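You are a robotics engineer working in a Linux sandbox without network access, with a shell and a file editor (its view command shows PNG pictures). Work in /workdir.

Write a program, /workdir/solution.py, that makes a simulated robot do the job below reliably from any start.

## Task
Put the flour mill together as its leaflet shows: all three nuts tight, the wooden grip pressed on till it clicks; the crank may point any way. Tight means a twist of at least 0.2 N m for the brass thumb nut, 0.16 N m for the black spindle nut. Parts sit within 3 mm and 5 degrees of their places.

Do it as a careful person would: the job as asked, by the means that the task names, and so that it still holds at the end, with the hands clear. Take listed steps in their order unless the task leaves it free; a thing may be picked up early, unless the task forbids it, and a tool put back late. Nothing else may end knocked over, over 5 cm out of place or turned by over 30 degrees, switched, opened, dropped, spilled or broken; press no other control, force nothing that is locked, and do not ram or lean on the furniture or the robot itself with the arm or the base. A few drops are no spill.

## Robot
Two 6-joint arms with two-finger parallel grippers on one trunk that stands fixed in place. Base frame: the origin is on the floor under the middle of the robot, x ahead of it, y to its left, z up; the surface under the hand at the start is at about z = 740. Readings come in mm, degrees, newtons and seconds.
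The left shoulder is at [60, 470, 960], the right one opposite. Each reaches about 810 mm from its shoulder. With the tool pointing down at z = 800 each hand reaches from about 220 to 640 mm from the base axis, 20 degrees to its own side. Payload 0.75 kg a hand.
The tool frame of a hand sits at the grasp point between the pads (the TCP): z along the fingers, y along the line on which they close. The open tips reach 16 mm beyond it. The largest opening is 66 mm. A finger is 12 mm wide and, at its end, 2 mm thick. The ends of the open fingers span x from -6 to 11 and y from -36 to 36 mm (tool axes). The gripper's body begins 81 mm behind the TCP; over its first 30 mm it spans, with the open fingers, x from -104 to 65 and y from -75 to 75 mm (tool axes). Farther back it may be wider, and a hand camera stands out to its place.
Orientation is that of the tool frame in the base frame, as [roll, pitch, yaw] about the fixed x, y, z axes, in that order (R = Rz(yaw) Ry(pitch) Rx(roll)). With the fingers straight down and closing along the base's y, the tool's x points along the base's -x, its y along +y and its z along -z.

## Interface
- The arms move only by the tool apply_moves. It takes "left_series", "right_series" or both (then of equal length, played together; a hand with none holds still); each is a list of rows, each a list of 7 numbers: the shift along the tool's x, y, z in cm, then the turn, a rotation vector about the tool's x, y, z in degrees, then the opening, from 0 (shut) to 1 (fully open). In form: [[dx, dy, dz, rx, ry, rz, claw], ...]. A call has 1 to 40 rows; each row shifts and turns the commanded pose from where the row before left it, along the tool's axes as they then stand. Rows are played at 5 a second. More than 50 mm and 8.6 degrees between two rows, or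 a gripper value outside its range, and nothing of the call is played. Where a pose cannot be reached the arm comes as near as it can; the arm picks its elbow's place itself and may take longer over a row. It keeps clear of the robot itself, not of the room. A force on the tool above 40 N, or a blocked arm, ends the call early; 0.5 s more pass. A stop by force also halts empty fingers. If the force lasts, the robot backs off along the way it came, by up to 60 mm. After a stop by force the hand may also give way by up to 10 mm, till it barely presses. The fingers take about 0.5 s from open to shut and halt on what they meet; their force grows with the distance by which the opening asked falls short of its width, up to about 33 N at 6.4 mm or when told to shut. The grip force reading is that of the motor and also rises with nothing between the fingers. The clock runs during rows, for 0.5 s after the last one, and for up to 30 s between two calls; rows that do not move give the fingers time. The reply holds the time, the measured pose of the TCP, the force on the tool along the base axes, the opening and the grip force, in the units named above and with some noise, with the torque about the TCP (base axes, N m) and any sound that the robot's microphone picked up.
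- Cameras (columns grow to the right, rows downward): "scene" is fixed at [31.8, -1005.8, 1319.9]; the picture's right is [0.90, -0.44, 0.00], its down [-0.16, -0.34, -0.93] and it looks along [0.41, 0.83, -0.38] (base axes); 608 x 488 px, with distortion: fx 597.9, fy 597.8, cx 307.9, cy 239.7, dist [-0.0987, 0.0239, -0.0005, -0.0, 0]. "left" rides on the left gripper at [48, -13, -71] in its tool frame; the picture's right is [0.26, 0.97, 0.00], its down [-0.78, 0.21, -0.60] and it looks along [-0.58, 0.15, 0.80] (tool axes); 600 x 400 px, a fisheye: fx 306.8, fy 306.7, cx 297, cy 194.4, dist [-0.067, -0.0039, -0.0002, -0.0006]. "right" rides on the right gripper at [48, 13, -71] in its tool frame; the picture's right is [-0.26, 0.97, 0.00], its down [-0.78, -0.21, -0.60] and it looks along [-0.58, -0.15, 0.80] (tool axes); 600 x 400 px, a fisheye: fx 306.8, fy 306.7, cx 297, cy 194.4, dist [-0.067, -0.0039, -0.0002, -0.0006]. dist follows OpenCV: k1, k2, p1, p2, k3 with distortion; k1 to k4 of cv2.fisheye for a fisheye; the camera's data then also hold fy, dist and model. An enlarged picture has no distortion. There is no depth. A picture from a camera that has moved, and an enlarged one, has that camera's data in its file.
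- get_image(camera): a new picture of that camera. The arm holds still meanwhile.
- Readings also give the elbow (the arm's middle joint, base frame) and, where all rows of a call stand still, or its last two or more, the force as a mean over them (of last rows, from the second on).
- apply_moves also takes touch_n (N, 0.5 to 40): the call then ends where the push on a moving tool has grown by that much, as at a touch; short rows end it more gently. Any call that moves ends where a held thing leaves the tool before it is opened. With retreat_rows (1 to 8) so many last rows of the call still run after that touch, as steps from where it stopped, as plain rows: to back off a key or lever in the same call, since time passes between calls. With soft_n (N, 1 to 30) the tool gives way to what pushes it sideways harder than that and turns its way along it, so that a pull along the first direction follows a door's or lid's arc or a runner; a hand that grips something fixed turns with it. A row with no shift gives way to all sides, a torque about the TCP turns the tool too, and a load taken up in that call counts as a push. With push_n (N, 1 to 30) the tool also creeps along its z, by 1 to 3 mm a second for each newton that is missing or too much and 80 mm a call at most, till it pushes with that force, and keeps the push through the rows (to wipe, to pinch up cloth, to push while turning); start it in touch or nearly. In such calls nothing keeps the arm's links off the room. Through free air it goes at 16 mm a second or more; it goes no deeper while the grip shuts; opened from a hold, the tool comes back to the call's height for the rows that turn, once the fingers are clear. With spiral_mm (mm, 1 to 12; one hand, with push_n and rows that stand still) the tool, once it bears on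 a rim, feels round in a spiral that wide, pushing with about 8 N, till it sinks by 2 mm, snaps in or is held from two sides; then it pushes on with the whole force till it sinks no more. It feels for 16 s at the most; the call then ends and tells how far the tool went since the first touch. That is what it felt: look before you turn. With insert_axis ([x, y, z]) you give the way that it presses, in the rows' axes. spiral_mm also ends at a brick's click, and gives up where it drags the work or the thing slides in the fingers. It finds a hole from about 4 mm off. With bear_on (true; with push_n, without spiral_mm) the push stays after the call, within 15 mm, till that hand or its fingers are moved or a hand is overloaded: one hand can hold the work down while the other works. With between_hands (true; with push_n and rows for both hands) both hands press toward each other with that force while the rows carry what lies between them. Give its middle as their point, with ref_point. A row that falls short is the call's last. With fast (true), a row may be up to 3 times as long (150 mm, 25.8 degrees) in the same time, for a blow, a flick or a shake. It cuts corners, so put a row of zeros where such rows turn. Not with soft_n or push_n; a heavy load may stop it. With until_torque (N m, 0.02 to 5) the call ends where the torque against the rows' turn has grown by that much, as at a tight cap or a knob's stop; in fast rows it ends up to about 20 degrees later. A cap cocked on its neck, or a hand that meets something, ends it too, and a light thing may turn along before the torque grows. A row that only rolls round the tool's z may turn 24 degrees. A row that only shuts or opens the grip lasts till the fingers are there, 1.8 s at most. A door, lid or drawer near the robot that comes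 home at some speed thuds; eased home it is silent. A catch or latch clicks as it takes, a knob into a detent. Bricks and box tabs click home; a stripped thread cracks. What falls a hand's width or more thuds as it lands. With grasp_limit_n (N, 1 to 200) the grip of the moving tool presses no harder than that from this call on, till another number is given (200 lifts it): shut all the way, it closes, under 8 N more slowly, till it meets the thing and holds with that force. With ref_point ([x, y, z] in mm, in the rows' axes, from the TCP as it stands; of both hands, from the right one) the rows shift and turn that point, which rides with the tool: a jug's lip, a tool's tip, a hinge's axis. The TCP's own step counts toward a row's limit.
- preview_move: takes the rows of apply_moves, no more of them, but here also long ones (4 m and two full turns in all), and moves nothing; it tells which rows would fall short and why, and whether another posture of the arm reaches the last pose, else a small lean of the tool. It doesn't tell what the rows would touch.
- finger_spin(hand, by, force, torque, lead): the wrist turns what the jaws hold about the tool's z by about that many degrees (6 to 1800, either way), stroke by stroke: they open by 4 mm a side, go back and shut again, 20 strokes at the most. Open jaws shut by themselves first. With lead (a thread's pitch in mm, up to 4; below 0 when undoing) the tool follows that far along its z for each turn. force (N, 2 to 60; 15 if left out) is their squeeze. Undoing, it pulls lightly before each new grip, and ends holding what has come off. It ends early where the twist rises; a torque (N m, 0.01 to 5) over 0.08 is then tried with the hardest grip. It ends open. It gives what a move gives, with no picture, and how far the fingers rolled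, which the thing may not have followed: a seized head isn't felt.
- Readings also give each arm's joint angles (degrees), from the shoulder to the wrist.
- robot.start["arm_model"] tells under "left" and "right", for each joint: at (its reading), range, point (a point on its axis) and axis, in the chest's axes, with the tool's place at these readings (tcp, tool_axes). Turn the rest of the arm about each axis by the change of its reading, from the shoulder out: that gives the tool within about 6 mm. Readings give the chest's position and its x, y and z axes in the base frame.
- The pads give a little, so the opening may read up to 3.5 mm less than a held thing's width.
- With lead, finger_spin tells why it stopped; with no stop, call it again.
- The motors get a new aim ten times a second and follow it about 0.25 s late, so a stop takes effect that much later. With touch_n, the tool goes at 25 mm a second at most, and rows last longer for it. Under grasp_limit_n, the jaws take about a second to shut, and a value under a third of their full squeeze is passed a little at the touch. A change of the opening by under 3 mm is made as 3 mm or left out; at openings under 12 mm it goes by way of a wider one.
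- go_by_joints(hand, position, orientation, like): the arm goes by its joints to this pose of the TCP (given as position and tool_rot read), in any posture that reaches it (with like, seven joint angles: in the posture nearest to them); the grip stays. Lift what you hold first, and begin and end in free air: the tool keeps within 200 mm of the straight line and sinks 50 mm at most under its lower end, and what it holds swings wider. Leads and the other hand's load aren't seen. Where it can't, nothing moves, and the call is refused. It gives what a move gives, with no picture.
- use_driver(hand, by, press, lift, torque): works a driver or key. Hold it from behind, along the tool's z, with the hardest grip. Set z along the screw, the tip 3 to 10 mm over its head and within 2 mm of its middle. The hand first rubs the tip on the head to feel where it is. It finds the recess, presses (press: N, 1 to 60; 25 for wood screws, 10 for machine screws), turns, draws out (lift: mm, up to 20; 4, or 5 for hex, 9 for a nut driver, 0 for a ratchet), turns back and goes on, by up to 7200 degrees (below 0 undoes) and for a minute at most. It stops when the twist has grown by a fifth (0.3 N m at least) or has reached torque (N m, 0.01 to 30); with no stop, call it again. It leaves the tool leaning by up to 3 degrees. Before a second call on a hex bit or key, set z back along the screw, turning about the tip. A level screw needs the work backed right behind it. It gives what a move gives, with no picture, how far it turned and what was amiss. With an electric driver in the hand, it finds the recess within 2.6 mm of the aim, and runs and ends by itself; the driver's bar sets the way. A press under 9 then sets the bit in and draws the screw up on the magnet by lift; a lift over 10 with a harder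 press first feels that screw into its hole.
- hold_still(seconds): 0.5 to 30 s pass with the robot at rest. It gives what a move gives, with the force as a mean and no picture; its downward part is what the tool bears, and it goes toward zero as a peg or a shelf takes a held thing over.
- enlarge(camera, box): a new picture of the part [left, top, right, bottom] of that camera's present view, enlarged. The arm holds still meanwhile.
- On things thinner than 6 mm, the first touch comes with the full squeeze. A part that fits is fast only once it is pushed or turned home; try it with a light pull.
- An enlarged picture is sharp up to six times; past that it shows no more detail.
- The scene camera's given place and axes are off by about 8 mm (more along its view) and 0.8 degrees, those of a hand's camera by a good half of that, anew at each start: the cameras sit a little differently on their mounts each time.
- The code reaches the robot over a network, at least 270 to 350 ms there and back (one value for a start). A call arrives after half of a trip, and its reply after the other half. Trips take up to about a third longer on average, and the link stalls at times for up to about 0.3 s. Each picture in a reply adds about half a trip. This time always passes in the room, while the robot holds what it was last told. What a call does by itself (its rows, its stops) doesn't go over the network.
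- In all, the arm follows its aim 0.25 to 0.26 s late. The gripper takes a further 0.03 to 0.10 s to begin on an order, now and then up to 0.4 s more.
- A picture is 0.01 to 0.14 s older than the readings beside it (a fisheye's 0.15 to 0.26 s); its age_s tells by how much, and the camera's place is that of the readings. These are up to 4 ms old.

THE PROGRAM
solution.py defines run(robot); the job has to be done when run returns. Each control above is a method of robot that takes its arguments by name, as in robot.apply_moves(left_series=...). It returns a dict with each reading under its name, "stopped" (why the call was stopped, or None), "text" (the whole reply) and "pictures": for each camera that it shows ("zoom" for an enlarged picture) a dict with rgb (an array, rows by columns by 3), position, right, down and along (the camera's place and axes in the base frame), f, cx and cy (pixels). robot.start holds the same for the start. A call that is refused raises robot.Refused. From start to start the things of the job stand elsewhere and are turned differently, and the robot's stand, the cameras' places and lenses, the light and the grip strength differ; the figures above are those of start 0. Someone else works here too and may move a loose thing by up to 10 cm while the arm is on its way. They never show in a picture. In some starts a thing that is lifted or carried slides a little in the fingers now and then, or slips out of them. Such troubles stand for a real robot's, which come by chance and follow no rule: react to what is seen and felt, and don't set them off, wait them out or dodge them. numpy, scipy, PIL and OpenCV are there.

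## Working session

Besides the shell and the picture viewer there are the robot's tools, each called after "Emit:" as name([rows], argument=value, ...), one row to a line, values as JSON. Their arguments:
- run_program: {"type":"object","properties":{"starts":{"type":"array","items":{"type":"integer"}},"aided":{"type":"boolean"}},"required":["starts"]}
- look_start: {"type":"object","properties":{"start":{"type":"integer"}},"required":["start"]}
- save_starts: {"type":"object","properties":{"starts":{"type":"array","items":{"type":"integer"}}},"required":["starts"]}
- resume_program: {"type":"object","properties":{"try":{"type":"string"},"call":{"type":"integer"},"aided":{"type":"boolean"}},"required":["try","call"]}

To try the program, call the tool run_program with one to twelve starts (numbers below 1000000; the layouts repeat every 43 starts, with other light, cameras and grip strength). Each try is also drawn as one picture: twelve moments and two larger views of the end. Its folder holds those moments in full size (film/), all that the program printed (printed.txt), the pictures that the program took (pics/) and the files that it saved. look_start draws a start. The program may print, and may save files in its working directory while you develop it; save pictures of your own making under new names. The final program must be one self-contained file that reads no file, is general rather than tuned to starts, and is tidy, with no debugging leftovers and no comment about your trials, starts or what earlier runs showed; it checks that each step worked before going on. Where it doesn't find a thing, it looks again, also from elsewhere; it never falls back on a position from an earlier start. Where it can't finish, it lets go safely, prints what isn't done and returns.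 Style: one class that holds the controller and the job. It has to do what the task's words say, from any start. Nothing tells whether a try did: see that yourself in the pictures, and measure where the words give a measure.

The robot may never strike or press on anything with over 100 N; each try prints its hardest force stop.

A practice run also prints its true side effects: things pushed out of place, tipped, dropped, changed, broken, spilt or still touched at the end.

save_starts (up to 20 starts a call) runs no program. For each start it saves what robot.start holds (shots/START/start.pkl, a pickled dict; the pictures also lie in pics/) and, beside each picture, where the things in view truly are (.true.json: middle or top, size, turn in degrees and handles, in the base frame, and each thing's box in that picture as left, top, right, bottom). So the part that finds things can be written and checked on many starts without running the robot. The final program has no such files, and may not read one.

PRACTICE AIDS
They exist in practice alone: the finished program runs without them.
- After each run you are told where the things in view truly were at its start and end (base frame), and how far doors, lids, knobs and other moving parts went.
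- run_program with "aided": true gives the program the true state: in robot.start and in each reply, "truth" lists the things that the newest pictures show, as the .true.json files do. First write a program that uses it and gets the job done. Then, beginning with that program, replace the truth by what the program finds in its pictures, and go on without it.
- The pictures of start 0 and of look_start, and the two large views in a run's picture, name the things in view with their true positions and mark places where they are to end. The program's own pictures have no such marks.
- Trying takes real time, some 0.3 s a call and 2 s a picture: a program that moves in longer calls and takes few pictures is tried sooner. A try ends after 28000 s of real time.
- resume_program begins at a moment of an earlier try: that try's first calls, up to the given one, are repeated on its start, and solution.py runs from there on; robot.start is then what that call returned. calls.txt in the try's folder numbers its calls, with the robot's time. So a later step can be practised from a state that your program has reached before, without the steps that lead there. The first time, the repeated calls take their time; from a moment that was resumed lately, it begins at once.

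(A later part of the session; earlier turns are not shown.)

```bash
cd /workdir && for r in 043_start13 042_start12; do echo == $r; awk '/checkpoint thumb nut 2/{f=1} f&&/slid in/{exit} f' runs/$r/log.txt | awk '/> grasp/{f=1} f' | grep -E "crank|#|miss|body " | cut -c1-150 | head -48; done
```

```text
== 043_start13
> grasp #962 t1892 crank 2.973196785749205 right
   #963 right to [ 560. -267.  854.] err [-3.6 -2.7 -1.5 -0.7  0.5 -0.3] F [0. 0. 2.] w 65.9
   #963 left  to [179. 161. 979.] err [-0.5 -1.4 -5.5  0.9  0.5 -0. ] F [-1.  3. -2.] w 65.9
   v311 right crank         ok  0.98 n 514 u1.7 [-2.   2.1  1.7 -0.1 -0.2  0.8] 0.4s
   #965 right to [ 558. -265.  806.] err [ 1.3 -0.3 -2.4 -0.2 -0.4 -0.1] F [1. 0. 3.] w 65.9
   v312 right crank         ok  0.98 n 471 u1.8 [-0.1 -0.6  0.8  0.  -0.1  0. ] 0.3s
   #967 squeeze {'right': 45} [(45.1, 0.1)]
   #968 right to [ 558. -266.  768.] err [0.7 0.3 1.6 0.  0.1 0.2] F [1. 0. 2.] w 45.1
   #969 right to [ 558. -266.  768.] err [ 0.2 -0.1  0.5 -0.1  0.1 -0.2] F [-1. -1.  2.] w 45.1
   #970 squeeze {'right': 0} [(22.1, 28.9)]
   #971 right to [ 558. -266.  792.] err [-2.5 -0.9 -5.2 -0.3  0.4 -0.1] F [ 2.  1. -6.] w 22.1
   v313 right crank         ok  0.95 n 348 u1.5 [ 0.4  0.3 -0.2 -0.1 -1.8 -0.5] 0.3s
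> place #972 t1914 crank right
   v314 left  body          ok  0.79 n 689 u0.8 [-0.1  0.2 -0.2  0.1 -0.   0. ] 0.2s
   #974 right to [297. -27. 951.] err [-0.6  2.2  1.2  0.1 -0.7 -0.2] F [0. 1. 2.] w 22.1
> pass_gate #974 t1921 crank right 12
   v315 right crank         ok  0.91 n 343 u0.2 [0. 0. 0. 0. 0. 0.] 0.2s
   v315 right body          ok  0.83 n 336 u1.1 [ 0.1  0.8 -0.4  0.   0.   0.1] 0.2s
   v316 left  crank         ok  0.78 n 293 u3.2 [ 0.  -0.   0.7 -0.   0.2  0. ] 0.2s
   v316 left  body          REJ 0.48 n  43 u3.1 [ 0.2  0.3  0.  -0.  -0.  -0. ] 0.1s
   #977 right to [297. -26. 939.] err [-2.3 -1.  -0.7 -0.1 -0.3 -0.1] F [0. 1. 3.] w 22.1
   v317 right crank         ok  0.92 n 340 u0.5 [ 0.   0.  -0.  -0.  -0.1  0. ] 0.2s
   v317 right body          ok  0.84 n 419 u1.6 [ 0.3 -0.   0.4 -0.  -0.   0.1] 0.1s
   v318 left  crank         ok  0.86 n 286 u2.8 [-0.  -0.3  0.4  0.1  0.2  0. ] 0.2s
   v318 left  body          REJ 0.65 n  19 u1.6 [ 0.1 -0.1  0.1  0.   0.  -0. ] 0.1s
   #980 right to [297. -26. 937.] err [ 1.1 -0.1  1.1  0.2 -0.2 -0.1] F [-3. -6. -1.] w 22.1
   #981 right to [297. -26. 937.] err [ 1.2 -0.   1.   0.2 -0.2 -0.1] F [-4. -5. -1.] w 22.1
   #982 right to [297. -26. 937.] err [ 0.6 -0.4 -1.  -0.3  0.1 -0.1] F [-4. -8. -2.] w 22.1
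   #983 right to [297. -26. 937.] err [-0.1  0.3 -0.9 -0.1  0.1  0.1] F [ 2.  4. -3.] w 22.1
   miss [-1.    0.34] [-0.22  0.26 -1.   -0.12  0.14  0.15]
   #984 right to [297. -26. 927.] err [ 1.   1.5  7.4  0.8 -0.5  0.1] F [2. 3. 7.] w 22.1 strain [ 0.   0.1  0.3  0.  -0.   0.1]
   v319 right crank         ok  0.90 n 347 u0.7 [ 0.  0. -0.  0. -0. -0.] 0.2s
   #986 right to [297. -26. 935.] err [-0.4  0.3  0.5  0.4 -0.2  0.1] F [-3. -6. -3.] w 22.1
   #987 right to [297. -26. 930.] err [ 0.6  1.3  4.7  0.4 -0.2  0. ] F [-1. -2. -2.] w 22.1 strain [-0.   0.   0.5  0.   0.  -0. ]
   v320 right crank         ok  0.91 n 347 u0.6 [ 0.  0. -0.  0. -0. -0.] 0.2s
   #989 right to [297. -26. 946.] err [-0.6  0.6 -1.4 -0.3  0.   0. ] F [ 2.  4. -4.] w 22.1
   v321 right crank         ok  0.92 n 342 u0.8 [ 0.   0.1 -0.   0.  -0.1  0. ] 0.2s
   v321 right body          ok  0.84 n 357 u1.4 [ 0.3 -0.2  0.5  0.  -0.   0. ] 0.2s
   v322 left  crank         ok  0.82 n 287 u4.3 [-0.  -0.5  1.1  0.1  0.2  0. ] 0.2s
   v322 left  body          REJ 0.70 n  27 u3.0 [ 0.   0.4 -0.2  0.   0.  -0. ] 0.1s
   #992 right to [297. -26. 939.] err [-0.8  0.6  1.3 -0.1 -0.7  0. ] F [ 7. 12.  0.] w 22.1
   v323 right crank         ok  0.89 n 339 u1.8 [-0.   0.  -0.1 -0.1  0.4 -0.1] 0.2s
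   v323 right body          ok  0.83 n 351 u1.3 [ 0.1  0.1 -0.3  0.  -0.   0. ] 0.1s
   v324 left  crank         ok  0.87 n 282 u2.1 [-0.3 -0.2  0.1  0.2  0.2  0. ] 0.2s
   v324 left  body          REJ 0.68 n  24 u2.2 [ 0.2 -0.   0.   0.   0.  -0. ] 0.1s
   #995 right to [297. -26. 937.] err [-1.  -1.2 -0.2  0.  -0.2 -0. ] F [-1. -0. -2.] w 22.1
   #996 right to [297. -26. 937.] err [ 0.4  1.   5.2  0.6 -0.2  0.1] F [-6. -9. -3.] w 22.1
   #997 right to [297. -26. 937.] err [ 0.2  0.4  1.3  0.3 -0.1 -0. ] F [-2. -0.  2.] w 22.1
== 042_start12
> grasp #741 t1478 crank 6.3117832288300395 right
   #742 right to [ 559. -267.  854.] err [-1.4 -0.3 -7.6 -0.8  0.4 -0.3] F [0. 0. 4.] w 65.9
   #742 left  to [177. 163. 978.] err [ 1.3  1.1 -6.9  0.9  0.4 -0. ] F [-2.  3. -2.] w 65.9
   v266 right crank         ok  0.95 n 482 u1.3 [-5.6  0.3  2.2  0.1  0.1  0.2] 0.4s
   #744 right to [ 554. -267.  806.] err [ 0.6 -0.2 -0.  -0.1 -0.   0.1] F [0. 0. 3.] w 65.9
   v267 right crank         ok  0.94 n 470 u1.0 [ 0.2  0.1  0.2  0.1 -0.1 -0. ] 0.2s
   #746 squeeze {'right': 45} [(44.9, 0.0)]
   #747 right to [ 554. -267.  769.] err [-0.1 -0.5 -0.2 -0.1  0.2 -0.4] F [-2. -0.  3.] w 44.9
   #748 squeeze {'right': 0} [(22.3, 27.1)]
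   #749 right to [ 554. -268.  793.] err [-1.6 -0.5 -3.1 -0.2  0.5 -0. ] F [-0. -1. -5.] w 22.3
   v268 right crank         ok  0.86 n 374 u1.0 [-0.3 -0.5  0.6  0.1 -0.2  0.5] 0.2s
> place #750 t1501 crank right
   v269 left  body          ok  0.80 n 684 u0.8 [-0.1 -0.1 -0.   0.   0.   0. ] 0.2s
   #752 right to [308.  24. 951.] err [-1.  -0.9  4.   0.4 -0.5  0.3] F [0. 2. 3.] w 22.3
> pass_gate #752 t1511 crank right 12
   v270 right crank         ok  0.83 n 351 u0.6 [-0.  -0.  -0.   0.   0.  -0.1] 0.1s
   v270 right body          ok  0.88 n 216 u1.5 [-0.7  1.  -0.2  0.1  0.1  0.1] 0.1s
   v271 left  crank         ok  0.69 n 305 u1.8 [-0.3 -0.1  0.3  0.1 -0.   0. ] 0.2s
   v271 left  body          REJ 0.55 n  48 u3.8 [ 0.5 -0.2  0.1  0.   0.   0.1] 0.0s
   #755 right to [307.  25. 939.] err [ 1.1 -1.4 -1.5 -0.4 -0.1  0.2] F [-1. -2.  2.] w 22.3
   v272 right crank         ok  0.87 n 352 u0.9 [ 0.   0.1  0.  -0.   0.  -0.1] 0.1s
   v272 right body          ok  0.85 n 219 u1.6 [ 0.   0.2  0.5  0.  -0.   0. ] 0.1s
   v273 left  crank         ok  0.71 n 305 u1.5 [-0.2 -0.1  0.1  0.1 -0.   0. ] 0.1s
   v273 left  body          ok  0.87 n  74 u2.1 [-0.3  0.2 -0.1  0.   0.1  0. ] 0.1s
   #758 right to [307.  25. 937.] err [ 0.4 -0.9 -0.7 -0.3  0.2 -0.1] F [2. 4. 1.] w 22.3
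   #759 right to [307.  25. 937.] err [-0.1  0.3 -1.8  0.   0.  -0.1] F [ 7. 13.  1.] w 22.3
   miss [-1.8   0.39] [-0.13  0.36 -1.8   0.01  0.05 -0.1 ]
   #760 right to [307.  25. 927.] err [ 0.5  0.7  7.1  0.7 -0.2 -0.1] F [ 7. 13.  6.] w 22.3 strain [ 0.   0.6  0.3 -0.1 -0.2 -0.1]
   v274 right crank         JLT 0.87 n 377 u0.4 [-0.3 -0.   0.7 -1.6  0.7 -0.6] 0.5s
   #762 right to [307.  25. 935.] err [-0.5 -0.4  0.1  0.1 -0.1 -0. ] F [ 7. 15.  3.] w 22.3
   #763 right to [307.  25. 930.] err [ 1.3  0.8  3.8  0.2 -0.3 -0.2] F [-3. -6. -1.] w 22.3 strain [ 0.   0.   0.7  0.2 -0.4 -0.2]
   v275 right crank         JLT 0.87 n 378 u0.7 [-0.5 -0.2  1.9 -3.6  1.  -1. ] 0.5s
   #765 right to [307.  24. 946.] err [-1.1  0.8 -4.2 -0.7  0.2  0. ] F [ 7. 15.  0.] w 22.3
   v276 right crank         ok  0.83 n 341 u0.2 [-0.  -0.   0.   0.   0.1 -0. ] 0.1s
   v276 right body          ok  0.85 n 189 u1.6 [ 0.2 -0.4  0.5 -0.  -0.  -0.1] 0.1s
   v277 left  crank         ok  0.70 n 296 u2.6 [-0.2 -0.2  0.5  0.1 -0.1 -0. ] 0.2s
   v277 left  body          REJ 0.63 n  16 u2.4 [ 0.4 -0.3  0.1 -0.   0.   0. ] 0.0s
   #768 right to [307.  24. 939.] err [ 0.7 -1.7 -0.1 -0.2  0.1 -0.1] F [ 7. 16. -0.] w 22.1
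   v278 right crank         ok  0.85 n 342 u0.9 [ 0.   0.  -0.1 -0.1  0.1 -0. ] 0.1s
   v278 right body          ok  0.85 n 185 u1.6 [-0.3 -0.1  0.3  0.   0.   0. ] 0.1s
   v279 left  crank         ok  0.69 n 295 u2.2 [-0.3 -0.2  0.2  0.1 -0.1  0. ] 0.2s
   v279 left  body          REJ 0.80 n  49 u2.2 [-0.4  0.2 -0.1  0.   0.1  0. ] 0.1s
   #771 right to [307.  24. 937.] err [-0.6 -0.3 -0.9  0.2  0.2  0.1] F [ 6. 11.  0.] w 22.1
   #772 right to [307.  24. 937.] err [ 0.1 -0.5  3.6  0.  -0.3  0.1] F [-4. -9. -3.] w 22.1
   miss [3.59 0.55] [ 0.24 -0.49  3.59  0.02 -0.3   0.15]
   #773 right to [307.  24. 927.] err [ 0.4  2.3  7.6  0.8 -0.2  0.2] F [1. 2. 8.] w 22.1 strain [ 0.   0.3  0.8 -0.2 -0.4  0.2]
   v280 right crank         JLT 0.85 n 378 u0.2 [-0.1  0.   0.6 -1.7  0.5 -0.2] 0.4s
   #775 right to [307.  23. 935.] err [-0.3  0.4  0.1 -0.   0.   0.4] F [ 7. 15. -0.] w 22.1
```

```bash
cd /workdir && ls && wc -l src/*.py && cat build.sh
```

```text
build.sh
dev
pics
resume.txt
runs
shots
solution.py
src
src_bak7
src_bak8
src_bak9
start0
   212 src/a_geometry.py
    96 src/b_parts.py
    73 src/b_shapes.py
   229 src/c_pictures.py
   104 src/d_arms.py
   247 src/e_core.py
   142 src/f_1_plan.py
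   128 src/f_2_find.py
    56 src/f_3_drag.py
   307 src/f_4_parts.py
   122 src/f_5_nuts.py
    86 src/f_6_job.py
    21 src/x_exp.py
     4 src/y_run.py
   130 src/z_dev.py
  1957 total
#!/bin/bash
# ./build.sh dev|final
cd /workdir
cat src/a_geometry.py src/b_shapes.py src/b_parts.py src/c_pictures.py src/d_arms.py src/e_core.py $(ls src/f_*.py 2>/dev/null) > dev/sol.py
if [ "$1" = final ]; then cat dev/sol.py src/y_run.py | grep -v '^ *say(' | sed 's/ or attempt > 4:/:/; s/except Setback as setback:/except Setback:/' > solution.py
else cat dev/sol.py src/z_dev.py src/x_exp.py > solution.py; fi
python3 -c "import ast;ast.parse(open('/workdir/solution.py').read())"
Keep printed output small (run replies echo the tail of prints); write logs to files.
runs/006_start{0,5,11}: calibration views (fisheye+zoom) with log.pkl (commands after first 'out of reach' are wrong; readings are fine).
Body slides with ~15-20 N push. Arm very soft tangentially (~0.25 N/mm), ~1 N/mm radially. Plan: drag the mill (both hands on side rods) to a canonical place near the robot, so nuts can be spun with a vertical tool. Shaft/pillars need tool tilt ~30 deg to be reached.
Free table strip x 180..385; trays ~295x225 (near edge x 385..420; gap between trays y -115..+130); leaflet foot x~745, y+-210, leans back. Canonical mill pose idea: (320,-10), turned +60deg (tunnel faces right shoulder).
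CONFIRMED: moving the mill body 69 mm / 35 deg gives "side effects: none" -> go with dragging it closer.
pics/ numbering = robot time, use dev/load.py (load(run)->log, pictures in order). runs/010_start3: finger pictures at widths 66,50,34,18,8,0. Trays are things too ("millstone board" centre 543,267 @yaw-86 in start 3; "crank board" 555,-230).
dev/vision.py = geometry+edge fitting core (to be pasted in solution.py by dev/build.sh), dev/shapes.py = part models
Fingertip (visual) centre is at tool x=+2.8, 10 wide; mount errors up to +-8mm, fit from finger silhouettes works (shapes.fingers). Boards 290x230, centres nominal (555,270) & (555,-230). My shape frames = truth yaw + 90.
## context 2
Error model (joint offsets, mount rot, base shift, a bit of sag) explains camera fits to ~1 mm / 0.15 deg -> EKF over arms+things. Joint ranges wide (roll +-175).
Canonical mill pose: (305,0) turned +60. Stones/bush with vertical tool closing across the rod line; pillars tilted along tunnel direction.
Arm hysteresis (cmd-q, deg): shoulder -1.7..-0.25, elbow -0.75..-0.15, others +-0.12; random scatter +-0.5 mm per call, slow creep at rest. "Someone" moves things when the hand approaches (seen: crank 30 mm).
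Design: error-state Kalman filter over entities (tools, cameras, parts; parent+local pose), match(view,key)=grid search+edge refine per thing; idle hand = watcher camera at the mill.
```

```bash
cd /workdir && cat src/f_6_job.py src/y_run.py
```

```text
    # ------------------------------------------------------------ the job

    def check_seat(self, name, most):
        """Notes whether a part, at most that far out, is on its seat, or a nut on its thread."""
        out = self.inspect(name, most)
        if out == np.inf:
            self.lose(name)
        elif out < PARTS[name].thread + PARTS[name].near:
            self.seated.add(name)
        return name in self.seated

    def recover(self, name):
        """Looks for a lost part: on its way to the seat if it was last there, then on the table."""
        part = PARTS[name]
        if name in self.items and self.miss(name, 0, 0)[1] < 25:
            self.enter_seated(name, heading(inv(self.pose(part.on)) @ self.pose(name)))
            self.check_seat(name, part.gates[0] + 4)
        if not self.known(name):
            self.find(name)

    def put_on(self, name):
        """Brings a part to its seat, or a nut to its thread."""
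        if PARTS[name].on != "body" and name not in self.mounted():
            self.follow_turn(PARTS[name].on)
        self.stand_up(name)
        cost, hand, grasp = self.plan_pick(name)
        self.grasp(name, cost, hand, grasp)
        self.clicked = False
        if PARTS[name].kind in ("shaft", "pillar"):  # these would not go back onto their pegs
            self.places[name] = self.plan_lay(name, hand, grasp, [0])[1]
        self.lift(name, hand)
        if not self.check_seat(name, self.place(name, hand)):
            raise Setback(f"the {name} is not in its place")

    def mount(self, name):
        """Does the leaflet's step for one part."""
        if not self.known(name):
            self.recover(name)
        if name not in self.seated:
            self.put_on(name)
        if PARTS[name].thread:
            self.tighten(name)
        if name == "grip" and not self.clicked:
            self.press_home(name)

    def insist(self, step, *arguments):
        """Tries a step anew after each setback, up to eight times."""
        for attempt in range(8):
            try:
                if not self.known("body"):
                    self.find_mill()
                return step(*arguments)
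            except Setback as setback:
                say(f"note {setback}")
                self.free_hands()
                if attempt == 7 or attempt > 4:
                    raise

    def calibrate(self):
        """Learns how each hand's camera sits from the sight of its fingers."""
        self.move({hand: [self.station(hand, np.array([550, y]))] for hand, y in zip(HANDS, (40, -40))})
        for hand in HANDS:
            self.match(self.shoot(hand, carry(self.pose(hand), [(0, -50, 16), (0, 50, 16), (0, 0, -20)])), hand + " fingers")

    def assemble(self):
        self.calibrate()
        self.insist(self.survey)
        self.insist(self.fetch_mill, DOCK)
        for name in list(PARTS)[1:]:
            self.insist(self.mount, name)
            if name == "drawer":
                self.insist(self.fetch_mill, BENCH)
                self.insist(self.shut_drawer)
            self.done.append(name)
        self.done.remove("drawer")
        self.insist(self.shut_drawer)

    def work(self):
        """Does the job, or as much of it as can be done."""
        try:
            self.assemble()
            print("The mill is put together.")
        except Exception as error:
            print(f"Stopped, as {error}. Not done:", ", ".join(name for name in list(PARTS)[1:] if name not in self.done))
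            self.free_hands()


def run(robot):
    MillAssembler(robot).work()
```

```bash
cd /workdir && cat src/f_4_parts.py
```

```text
    # ------------------------------------------------------------ picking

    def mounted(self):
        return [name for name in self.parts() if self.items[name].parent in PARTS]

    def check_hold(self, hand):
        arm = self.arms[hand]
        if arm.held and (arm.width < max(PARTS[arm.held].width - 6, 0.3) or "left the tool" in str(self.reply["stopped"])):
            raise Setback(f"the {arm.held} slipped out")

    def grasp(self, name, cost, hand, grasp):
        """Closes a hand on a part as planned."""
        if cost > 600:
            raise Setback(f"the {name} cannot be taken where it is")
        part, arm = PARTS[name], self.arms[hand]

        def above(lift):
            return flat(0, 0, lift) @ self.pose(name) @ grasp

        clear = self.bones(name)[:, 2].max() - carry(above(0), 16 * Z)[2] + 10
        arm.opening = 66
        self.travel(hand, above(clear + 50), self.post(other(hand)))
        for lift in (clear, 0):
            self.loosen(name, self.on_table(name, self.pose(name), 1, 0.3, 1))
            if not self.look(hand, name) and name not in self.mounted():
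                self.lose(name)
                raise Setback(f"the {name} is not where it was")
            if not lift:
                self.squeeze(**{hand: part.width + (7 if name in self.mounted() else 20)})
            self.move({hand: [above(lift)]}, 12)
        for _ in range(2):
            off = gap(self.pose(hand), above(0))
            touching = self.reply[hand + "_wrist_force"][2] > 12
            if touching and off[2] > 4:
                raise Setback(f"the fingers met something on their way to the {name}")
            if norm(off[:3]) > 1.5 and not touching:
                self.move({hand: [above(0)]})
        self.squeeze(**{hand: 0})
        if not max(part.width - 5, 0.3) < arm.width < part.width + 5:
            raise Setback(f"the fingers missed the {name}")
        held = inv(self.pose(hand)) @ self.pose(name)
        held[1, 3] = inv(grasp)[1, 3]
        arm.held, arm.taken = name, Record(pose=self.pose(name), hold=held, on_mill=name in self.mounted())
        if not arm.taken.on_mill:
            self.places[name] = arm.taken.pose
        self.enter(name, hand, held, [1, 0.7, 1, 1.5, 2, 2])

    def lift(self, name, hand):
        """Lifts a grasped part off the table, or draws it off the mill, and sees how it sits in the fingers."""
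        part, taken, shift = PARTS[name], self.arms[hand].taken, 25 * Z
        if taken.on_mill:
            way = self.pose("body")[:3, :3] @ part.way
            shift = way * (part.gates[0] + 16 - gap(taken.pose, self.seat(name, 0))[:3] @ way)
        self.move({hand: [flat(*shift) @ self.pose(hand)]}, 12)
        self.check_hold(hand)
        if not self.look(hand, name):
            raise Setback(f"the {name} does not show in the fingers")
        self.check_slide(name, hand)

    def check_slide(self, name, hand):
        slid = gap(inv(self.items[name].pose), inv(self.arms[hand].taken.hold))
        if norm(slid[:3]) > 8 or norm(slid[3:5]) > 22:
            raise Setback(f"the {name} slid in the fingers")

    def open_up(self, hand, top):
        """Lets the arm's strain go, opens the fingers and lifts them over a height."""
        arm = self.arms[hand]
        self.move({hand: [self.pose(hand)]})
        self.squeeze(**{hand: max(arm.width, PARTS[arm.held].width if arm.held else 0) + 7})
        arm.held = None
        self.move({hand: [flat(0, 0, max(top - carry(self.pose(hand), 16 * Z)[2], 0) + 20) @ self.pose(hand)]}, 15)
        self.squeeze(**{hand: 66})

    def set_down(self, hand):
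        """Puts a held part down on its place on the table."""
        arm, name = self.arms[hand], self.arms[hand].held
        place = self.places[name]

        def above(lift):
            goal = place @ inv(self.items[name].pose)
            return flat(0, 0, lift) @ (goal if lean(goal) > 115 else place @ inv(arm.taken.hold))

        if norm(gap(self.pose(hand), above(0))[[0, 1, 3, 4, 5]]) > 20:
            self.travel(hand, above(25))
            self.look(hand, name)
        for lift, contact in ((6, False), (-1.5, True)):
            self.move({hand: [above(lift)]}, 8, contact=contact)
            self.check_hold(hand)
        self.enter(name, None, place, self.on_table(name, place, 3, 1.5, 5))
        self.open_up(hand, self.bones(name)[:, 2].max())

    def stand_up(self, name):
        """Turns a part that has fallen over upright again, a quarter turn at a time."""
        for _ in range(5):
            if lean(self.pose(name)) < 40:
                return
            cost, hand, grasp, place = self.plan_turn(name)
            self.grasp(name, cost, hand, grasp)
            self.lift(name, hand)
            self.places[name] = place
            self.set_down(hand)
        raise Setback(f"the {name} does not stand up")

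    def free_hands(self):
        """Leaves both hands open and empty after a setback."""
        for hand, arm in self.arms.items():
            try:
                self.check_hold(hand)
                if arm.held:
                    self.set_down(hand)
            except Setback:
                self.lose(arm.held)
                arm.held = None
            if arm.opening < 66:
                self.open_up(hand, carry(self.pose(hand), 16 * Z)[2] + 20)

    # ------------------------------------------------------------ placing

    def sight(self, name, hand, gate):
        """Measures a held part against the mill, with its own hand's camera and with the other one from the side."""
        self.loosen("body", [0.2, 0.2, 0.05, 0.01, 0.01, 0.05])
        self.loosen(name, [0.1, 0.1, 0.1, 0.2, 0.3, 0.1])
        if PARTS[name].on != "body":
            self.loosen(PARTS[name].on, [0, 0, 0, 0, 0, 2])
        rest = [key for key in self.mounted() if key != "drawer"]
        own = self.look(hand, name, ["body"], rest)
        side = self.look(other(hand), name, [], ["body", *rest], [self.seat(name, 0, gate)[:3, 3] - 30 * Z])
        if not own and not side:
            raise Setback(f"the {name} does not show in the fingers")
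        self.check_slide(name, hand)

    def miss(self, name, yaw, out):
        """How far a part's leading end is from a place on its way to the seat: along that way, and across it."""
        part = PARTS[name]
        way, nose = self.pose("body")[:3, :3] @ part.way, -part.way * (BONES[part.kind] @ -part.way).max()
        off = carry(self.pose(name), nose) - carry(self.seat(name, yaw, out), nose)
        return off @ way, norm(np.cross(off, way))

    def lag(self, name, yaw):
        """How far out of its seat the hindmost point of a part's leading end is."""
        part, bones = PARTS[name], BONES[PARTS[name].kind]
        front = bones[bones @ part.way < (bones @ part.way).min() + 5]
        return ((carry(inv(self.seat(name, yaw)) @ self.pose(name), front) - front) @ part.way).max()

    def lead(self, name, yaw, out, pace=8, contact=False, **options):
        """Leads a held part to that far out of its seat; tells how far out it then is."""
        hand = self.items[name].parent
        self.move({hand: [self.seat(name, yaw, out) @ inv(self.items[name].pose)]}, pace, rest=2, contact=contact, **options)
        self.check_hold(hand)
        return self.miss(name, yaw, 0)[0]

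    def stir(self, name, yaw, size):
        """Bears lightly on a held part while it circles and rocks a little, so that it may find its way."""
        hand, way, out = self.items[name].parent, PARTS[name].way, self.miss(name, yaw, 0)[0]
        self.lead(name, yaw, out)
        self.play({hand: [self.seat(name, yaw + 2.5 * size * np.sin(1.5 * angle), out - min(angle * 2, 5))
                          @ frame(size * np.sin(angle / 4) * carry(frame(turn=np.degrees(angle) * way), Y))
                          @ inv(self.items[name].pose) for angle in np.linspace(0, 4 * np.pi, 20)[1:]]}, contact=True)
        self.check_hold(hand)

    def line_up(self, name, hand, yaw, gate):
        """Brings a held part just short of a gate, in line with its seat."""
        if not 9 < self.miss(name, yaw, gate)[0] < 22:
            self.lead(name, yaw, gate + 11)
        self.sight(name, hand, gate)
        self.lead(name, yaw, gate + 4)
        self.sight(name, hand, gate)
        for _ in range(6):
            out = self.lead(name, yaw, gate + 2)
            if out > gate + 4 and self.reply[hand + "_wrist_force"] @ self.pose("body")[:3, :3] @ PARTS[name].way > 11:
                gate = out
                self.lead(name, yaw, gate + 8)
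            elif self.miss(name, yaw, gate + 2)[1] < 0.6:
                break
        say("   miss", np.round(self.miss(name, yaw, gate + 2), 2), gap(self.pose(name), self.seat(name, yaw, gate + 2)).round(2))

    def pass_gate(self, name, hand, yaw, gate):
        for attempt in range(4):
            self.line_up(name, hand, yaw, gate)
            self.lead(name, yaw, max(gate - 8, -2), 4, True)
            for size in (1 + 0.6 * attempt, 0):
                felt = self.lag(name, yaw)
                self.look(hand, name)
                say("   gate", gate, "lag %.1f %.1f" % (felt, self.lag(name, yaw)))
                if max(felt, self.lag(name, yaw)) < max(gate - 3, 3, PARTS[name].thread + 1.4):
                    return
                if size:
                    self.stir(name, yaw, size)
        raise Setback(f"the {name} does not go on")

    def feed(self, name, hand, yaw, gate):
        """Feeds a part level into a sharp-edged mouth. The steps are short and all one way, so that no joint turns back."""
        for attempt in range(10):
            for out in (11, 8):
                self.lead(name, yaw, gate + out)
                self.sight(name, hand, gate)
            for out in (5.5, 3, 0.5):
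                self.lead(name, yaw, gate + out)
            say("   miss", np.round(self.miss(name, yaw, gate), 2), gap(self.pose(name), self.seat(name, yaw, gate + 2)).round(2))
            if self.miss(name, yaw, gate)[1] < 1 + 0.2 * attempt and all(
                    self.lead(name, yaw, gate - depth) < gate - depth + 2.5 + 0.1 * depth for depth in (2, 4.5, 7, 10)):
                return
            say("   gate", gate, "lag %.1f" % self.lag(name, yaw))
        raise Setback(f"the {name} does not go in")

    def descend(self, name, yaw, goal):
        """Leads a held part on to that far out of its seat, or firmly home; tells how far out it ends."""
        for attempt in range(6):
            out = self.lead(name, yaw, goal or -2, 8, True, touch_n=22)
            say("   out", out)
            if out < (goal + 4 if goal else 0.8):
                break
            if out > 4:
                self.stir(name, yaw, 1 + 0.3 * attempt)
        return out

    def enter_seated(self, name, yaw):
        part = PARTS[name]
        self.enter(name, part.on, flat(*part.seat, yaw), [0.6, 0.6, 0.7, 0.4, 0.4, 3 * bool(part.period)])

    def withdraw(self, hand):
        self.open_up(hand, max(self.bones(name)[:, 2].max() for name in ("body", *self.mounted())))
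        self.travel(hand, self.post(hand))

    def place(self, name, hand):
        """Takes a held part to its seat and lets go; gives how far out of its seat it may be at most."""
        part = PARTS[name]
        self.look(other(hand), "body")
        yaw, drop = self.plan_place(name, hand, inv(self.items[name].pose))[1]
        self.travel(hand, self.seat(name, yaw, part.gates[0] + 16) @ inv(self.items[name].pose))
        for gate in part.gates:
            if gate > drop:
                (self.feed if name == "drawer" else self.pass_gate)(name, hand, yaw, gate)
        out = self.descend(name, yaw, drop + part.thread)
        self.enter_seated(name, yaw)
        self.withdraw(hand)
        return max(out, 0) + 1.5 + part.near

    def behold(self, points):
        """Both hands' pictures, from their posts, of some points on the mill."""
        away = [hand for hand in HANDS if norm(gap(self.pose(hand), self.post(hand))) > 30]
        if away:
            self.move({hand: self.flight(hand, self.post(hand)) for hand in away})
        points = np.vstack([*points, carry(self.pose("body"), level(oblong(-40, 40, -64, 64), 56))])
        views = [self.shoot(hand, points) for hand in HANDS]
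        self.loosen("body", [0.3, 0.3, 0.05, 0.01, 0.01, 0.1])
        if not any([self.match(view, "body", self.jolt("body")) for view in views]):
            self.follow_shove(views)
        return views

    def follow_shove(self, views):
        """Finds the mill in some pictures after it was pushed aside, along with all that it carries."""
        former = self.pose("body")
        for view in views:
            fit = self.fit(view, "body", [20, 20, 0.5, 0.05, 0.05, 20])[0]
            if fit:
                self.enter("body", None, self.pose(view.camera) @ fit.pose, [3, 3, 1, 0.1, 0.1, 2])
                if all(self.match(view, "body") for view in views):
                    return
                self.items["body"].pose = former
        self.lose("body")
        raise Setback("the mill is not where it was")

    def judge(self, views, name, pose, jolt):
        """How well some pictures show a part within a jolt of a pose on its parent."""
        item = self.items[name]
        former, item.pose = item.pose, pose
        fits = [fit for fit in (self.fit(view, name, jolt)[0] for view in views) if fit and fit.count]
        item.pose = former
        return np.average([merit(fit) for fit in fits], weights=[fit.count ** 0.5 for fit in fits]) if fits else 0

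    def follow_turn(self, name):
        """Finds anew how a part stands that is free to turn on the spindle."""
        item, jolt = self.items[name], np.r_[PARTS[name].sag * np.array([0.05, 0.05, 0.05, 0.6, 0.6]), 7]
        poses = [item.pose @ flat(0, 0, 0, turn) for turn in np.arange(0, PARTS[name].period, 20)]
        views = self.behold([carry(self.pose(item.parent) @ pose, BONES[name]) for pose in poses])
        item.pose = max(poses, key=lambda pose: self.judge(views, name, pose, jolt))
        self.loosen(name, jolt)
        for view in views:
            self.match(view, name)
        say("   turn", name, heading(self.pose(name)) - 90, lean(item.pose))

    def inspect(self, name, most):
        """How far out of its seat, up to the most given, both hands' cameras show a part; infinite if they don't."""
        part, item = PARTS[name], self.items[name]
        if part.on == "crank":
            self.follow_turn("crank")
        views = self.behold([self.bones(name) + out * self.pose(part.on)[:3, :3] @ part.way for out in (0, most)])

        def case(out, jolt):
            pose = nudge(item.pose, np.r_[out * part.way, 0, 0, 0])
            return Record(score=self.judge(views, name, pose, jolt) - 0.1 * any(jolt), pose=pose, jolt=jolt)

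        cases = [case(out, [0] * 6) for out in np.arange(0, most + 2, 2.5)]
        if max(case.score for case in cases) < 0.7:
            cases += [case(out, [2, 2, 2, 5, 5, 5 * bool(part.period)]) for out in np.arange(2, most + 5, 7)]
        say("   inspect", name, np.round([case.score for case in cases], 2))
        best = max(cases, key=lambda case: case.score)
        item.pose = best.pose
        if best.score < part.least:
            return np.inf
        self.loosen(name, best.jolt)
        for view in views:
            self.match(view, name)
        say("   seat", name, (item.pose[:3, 3] - part.seat).round(2), "lean %.1f yaw %.1f" % (lean(item.pose), heading(item.pose)))
        return max((item.pose[:3, 3] - part.seat) @ part.way, 0.6 * (lean(item.pose) - part.sag))
```

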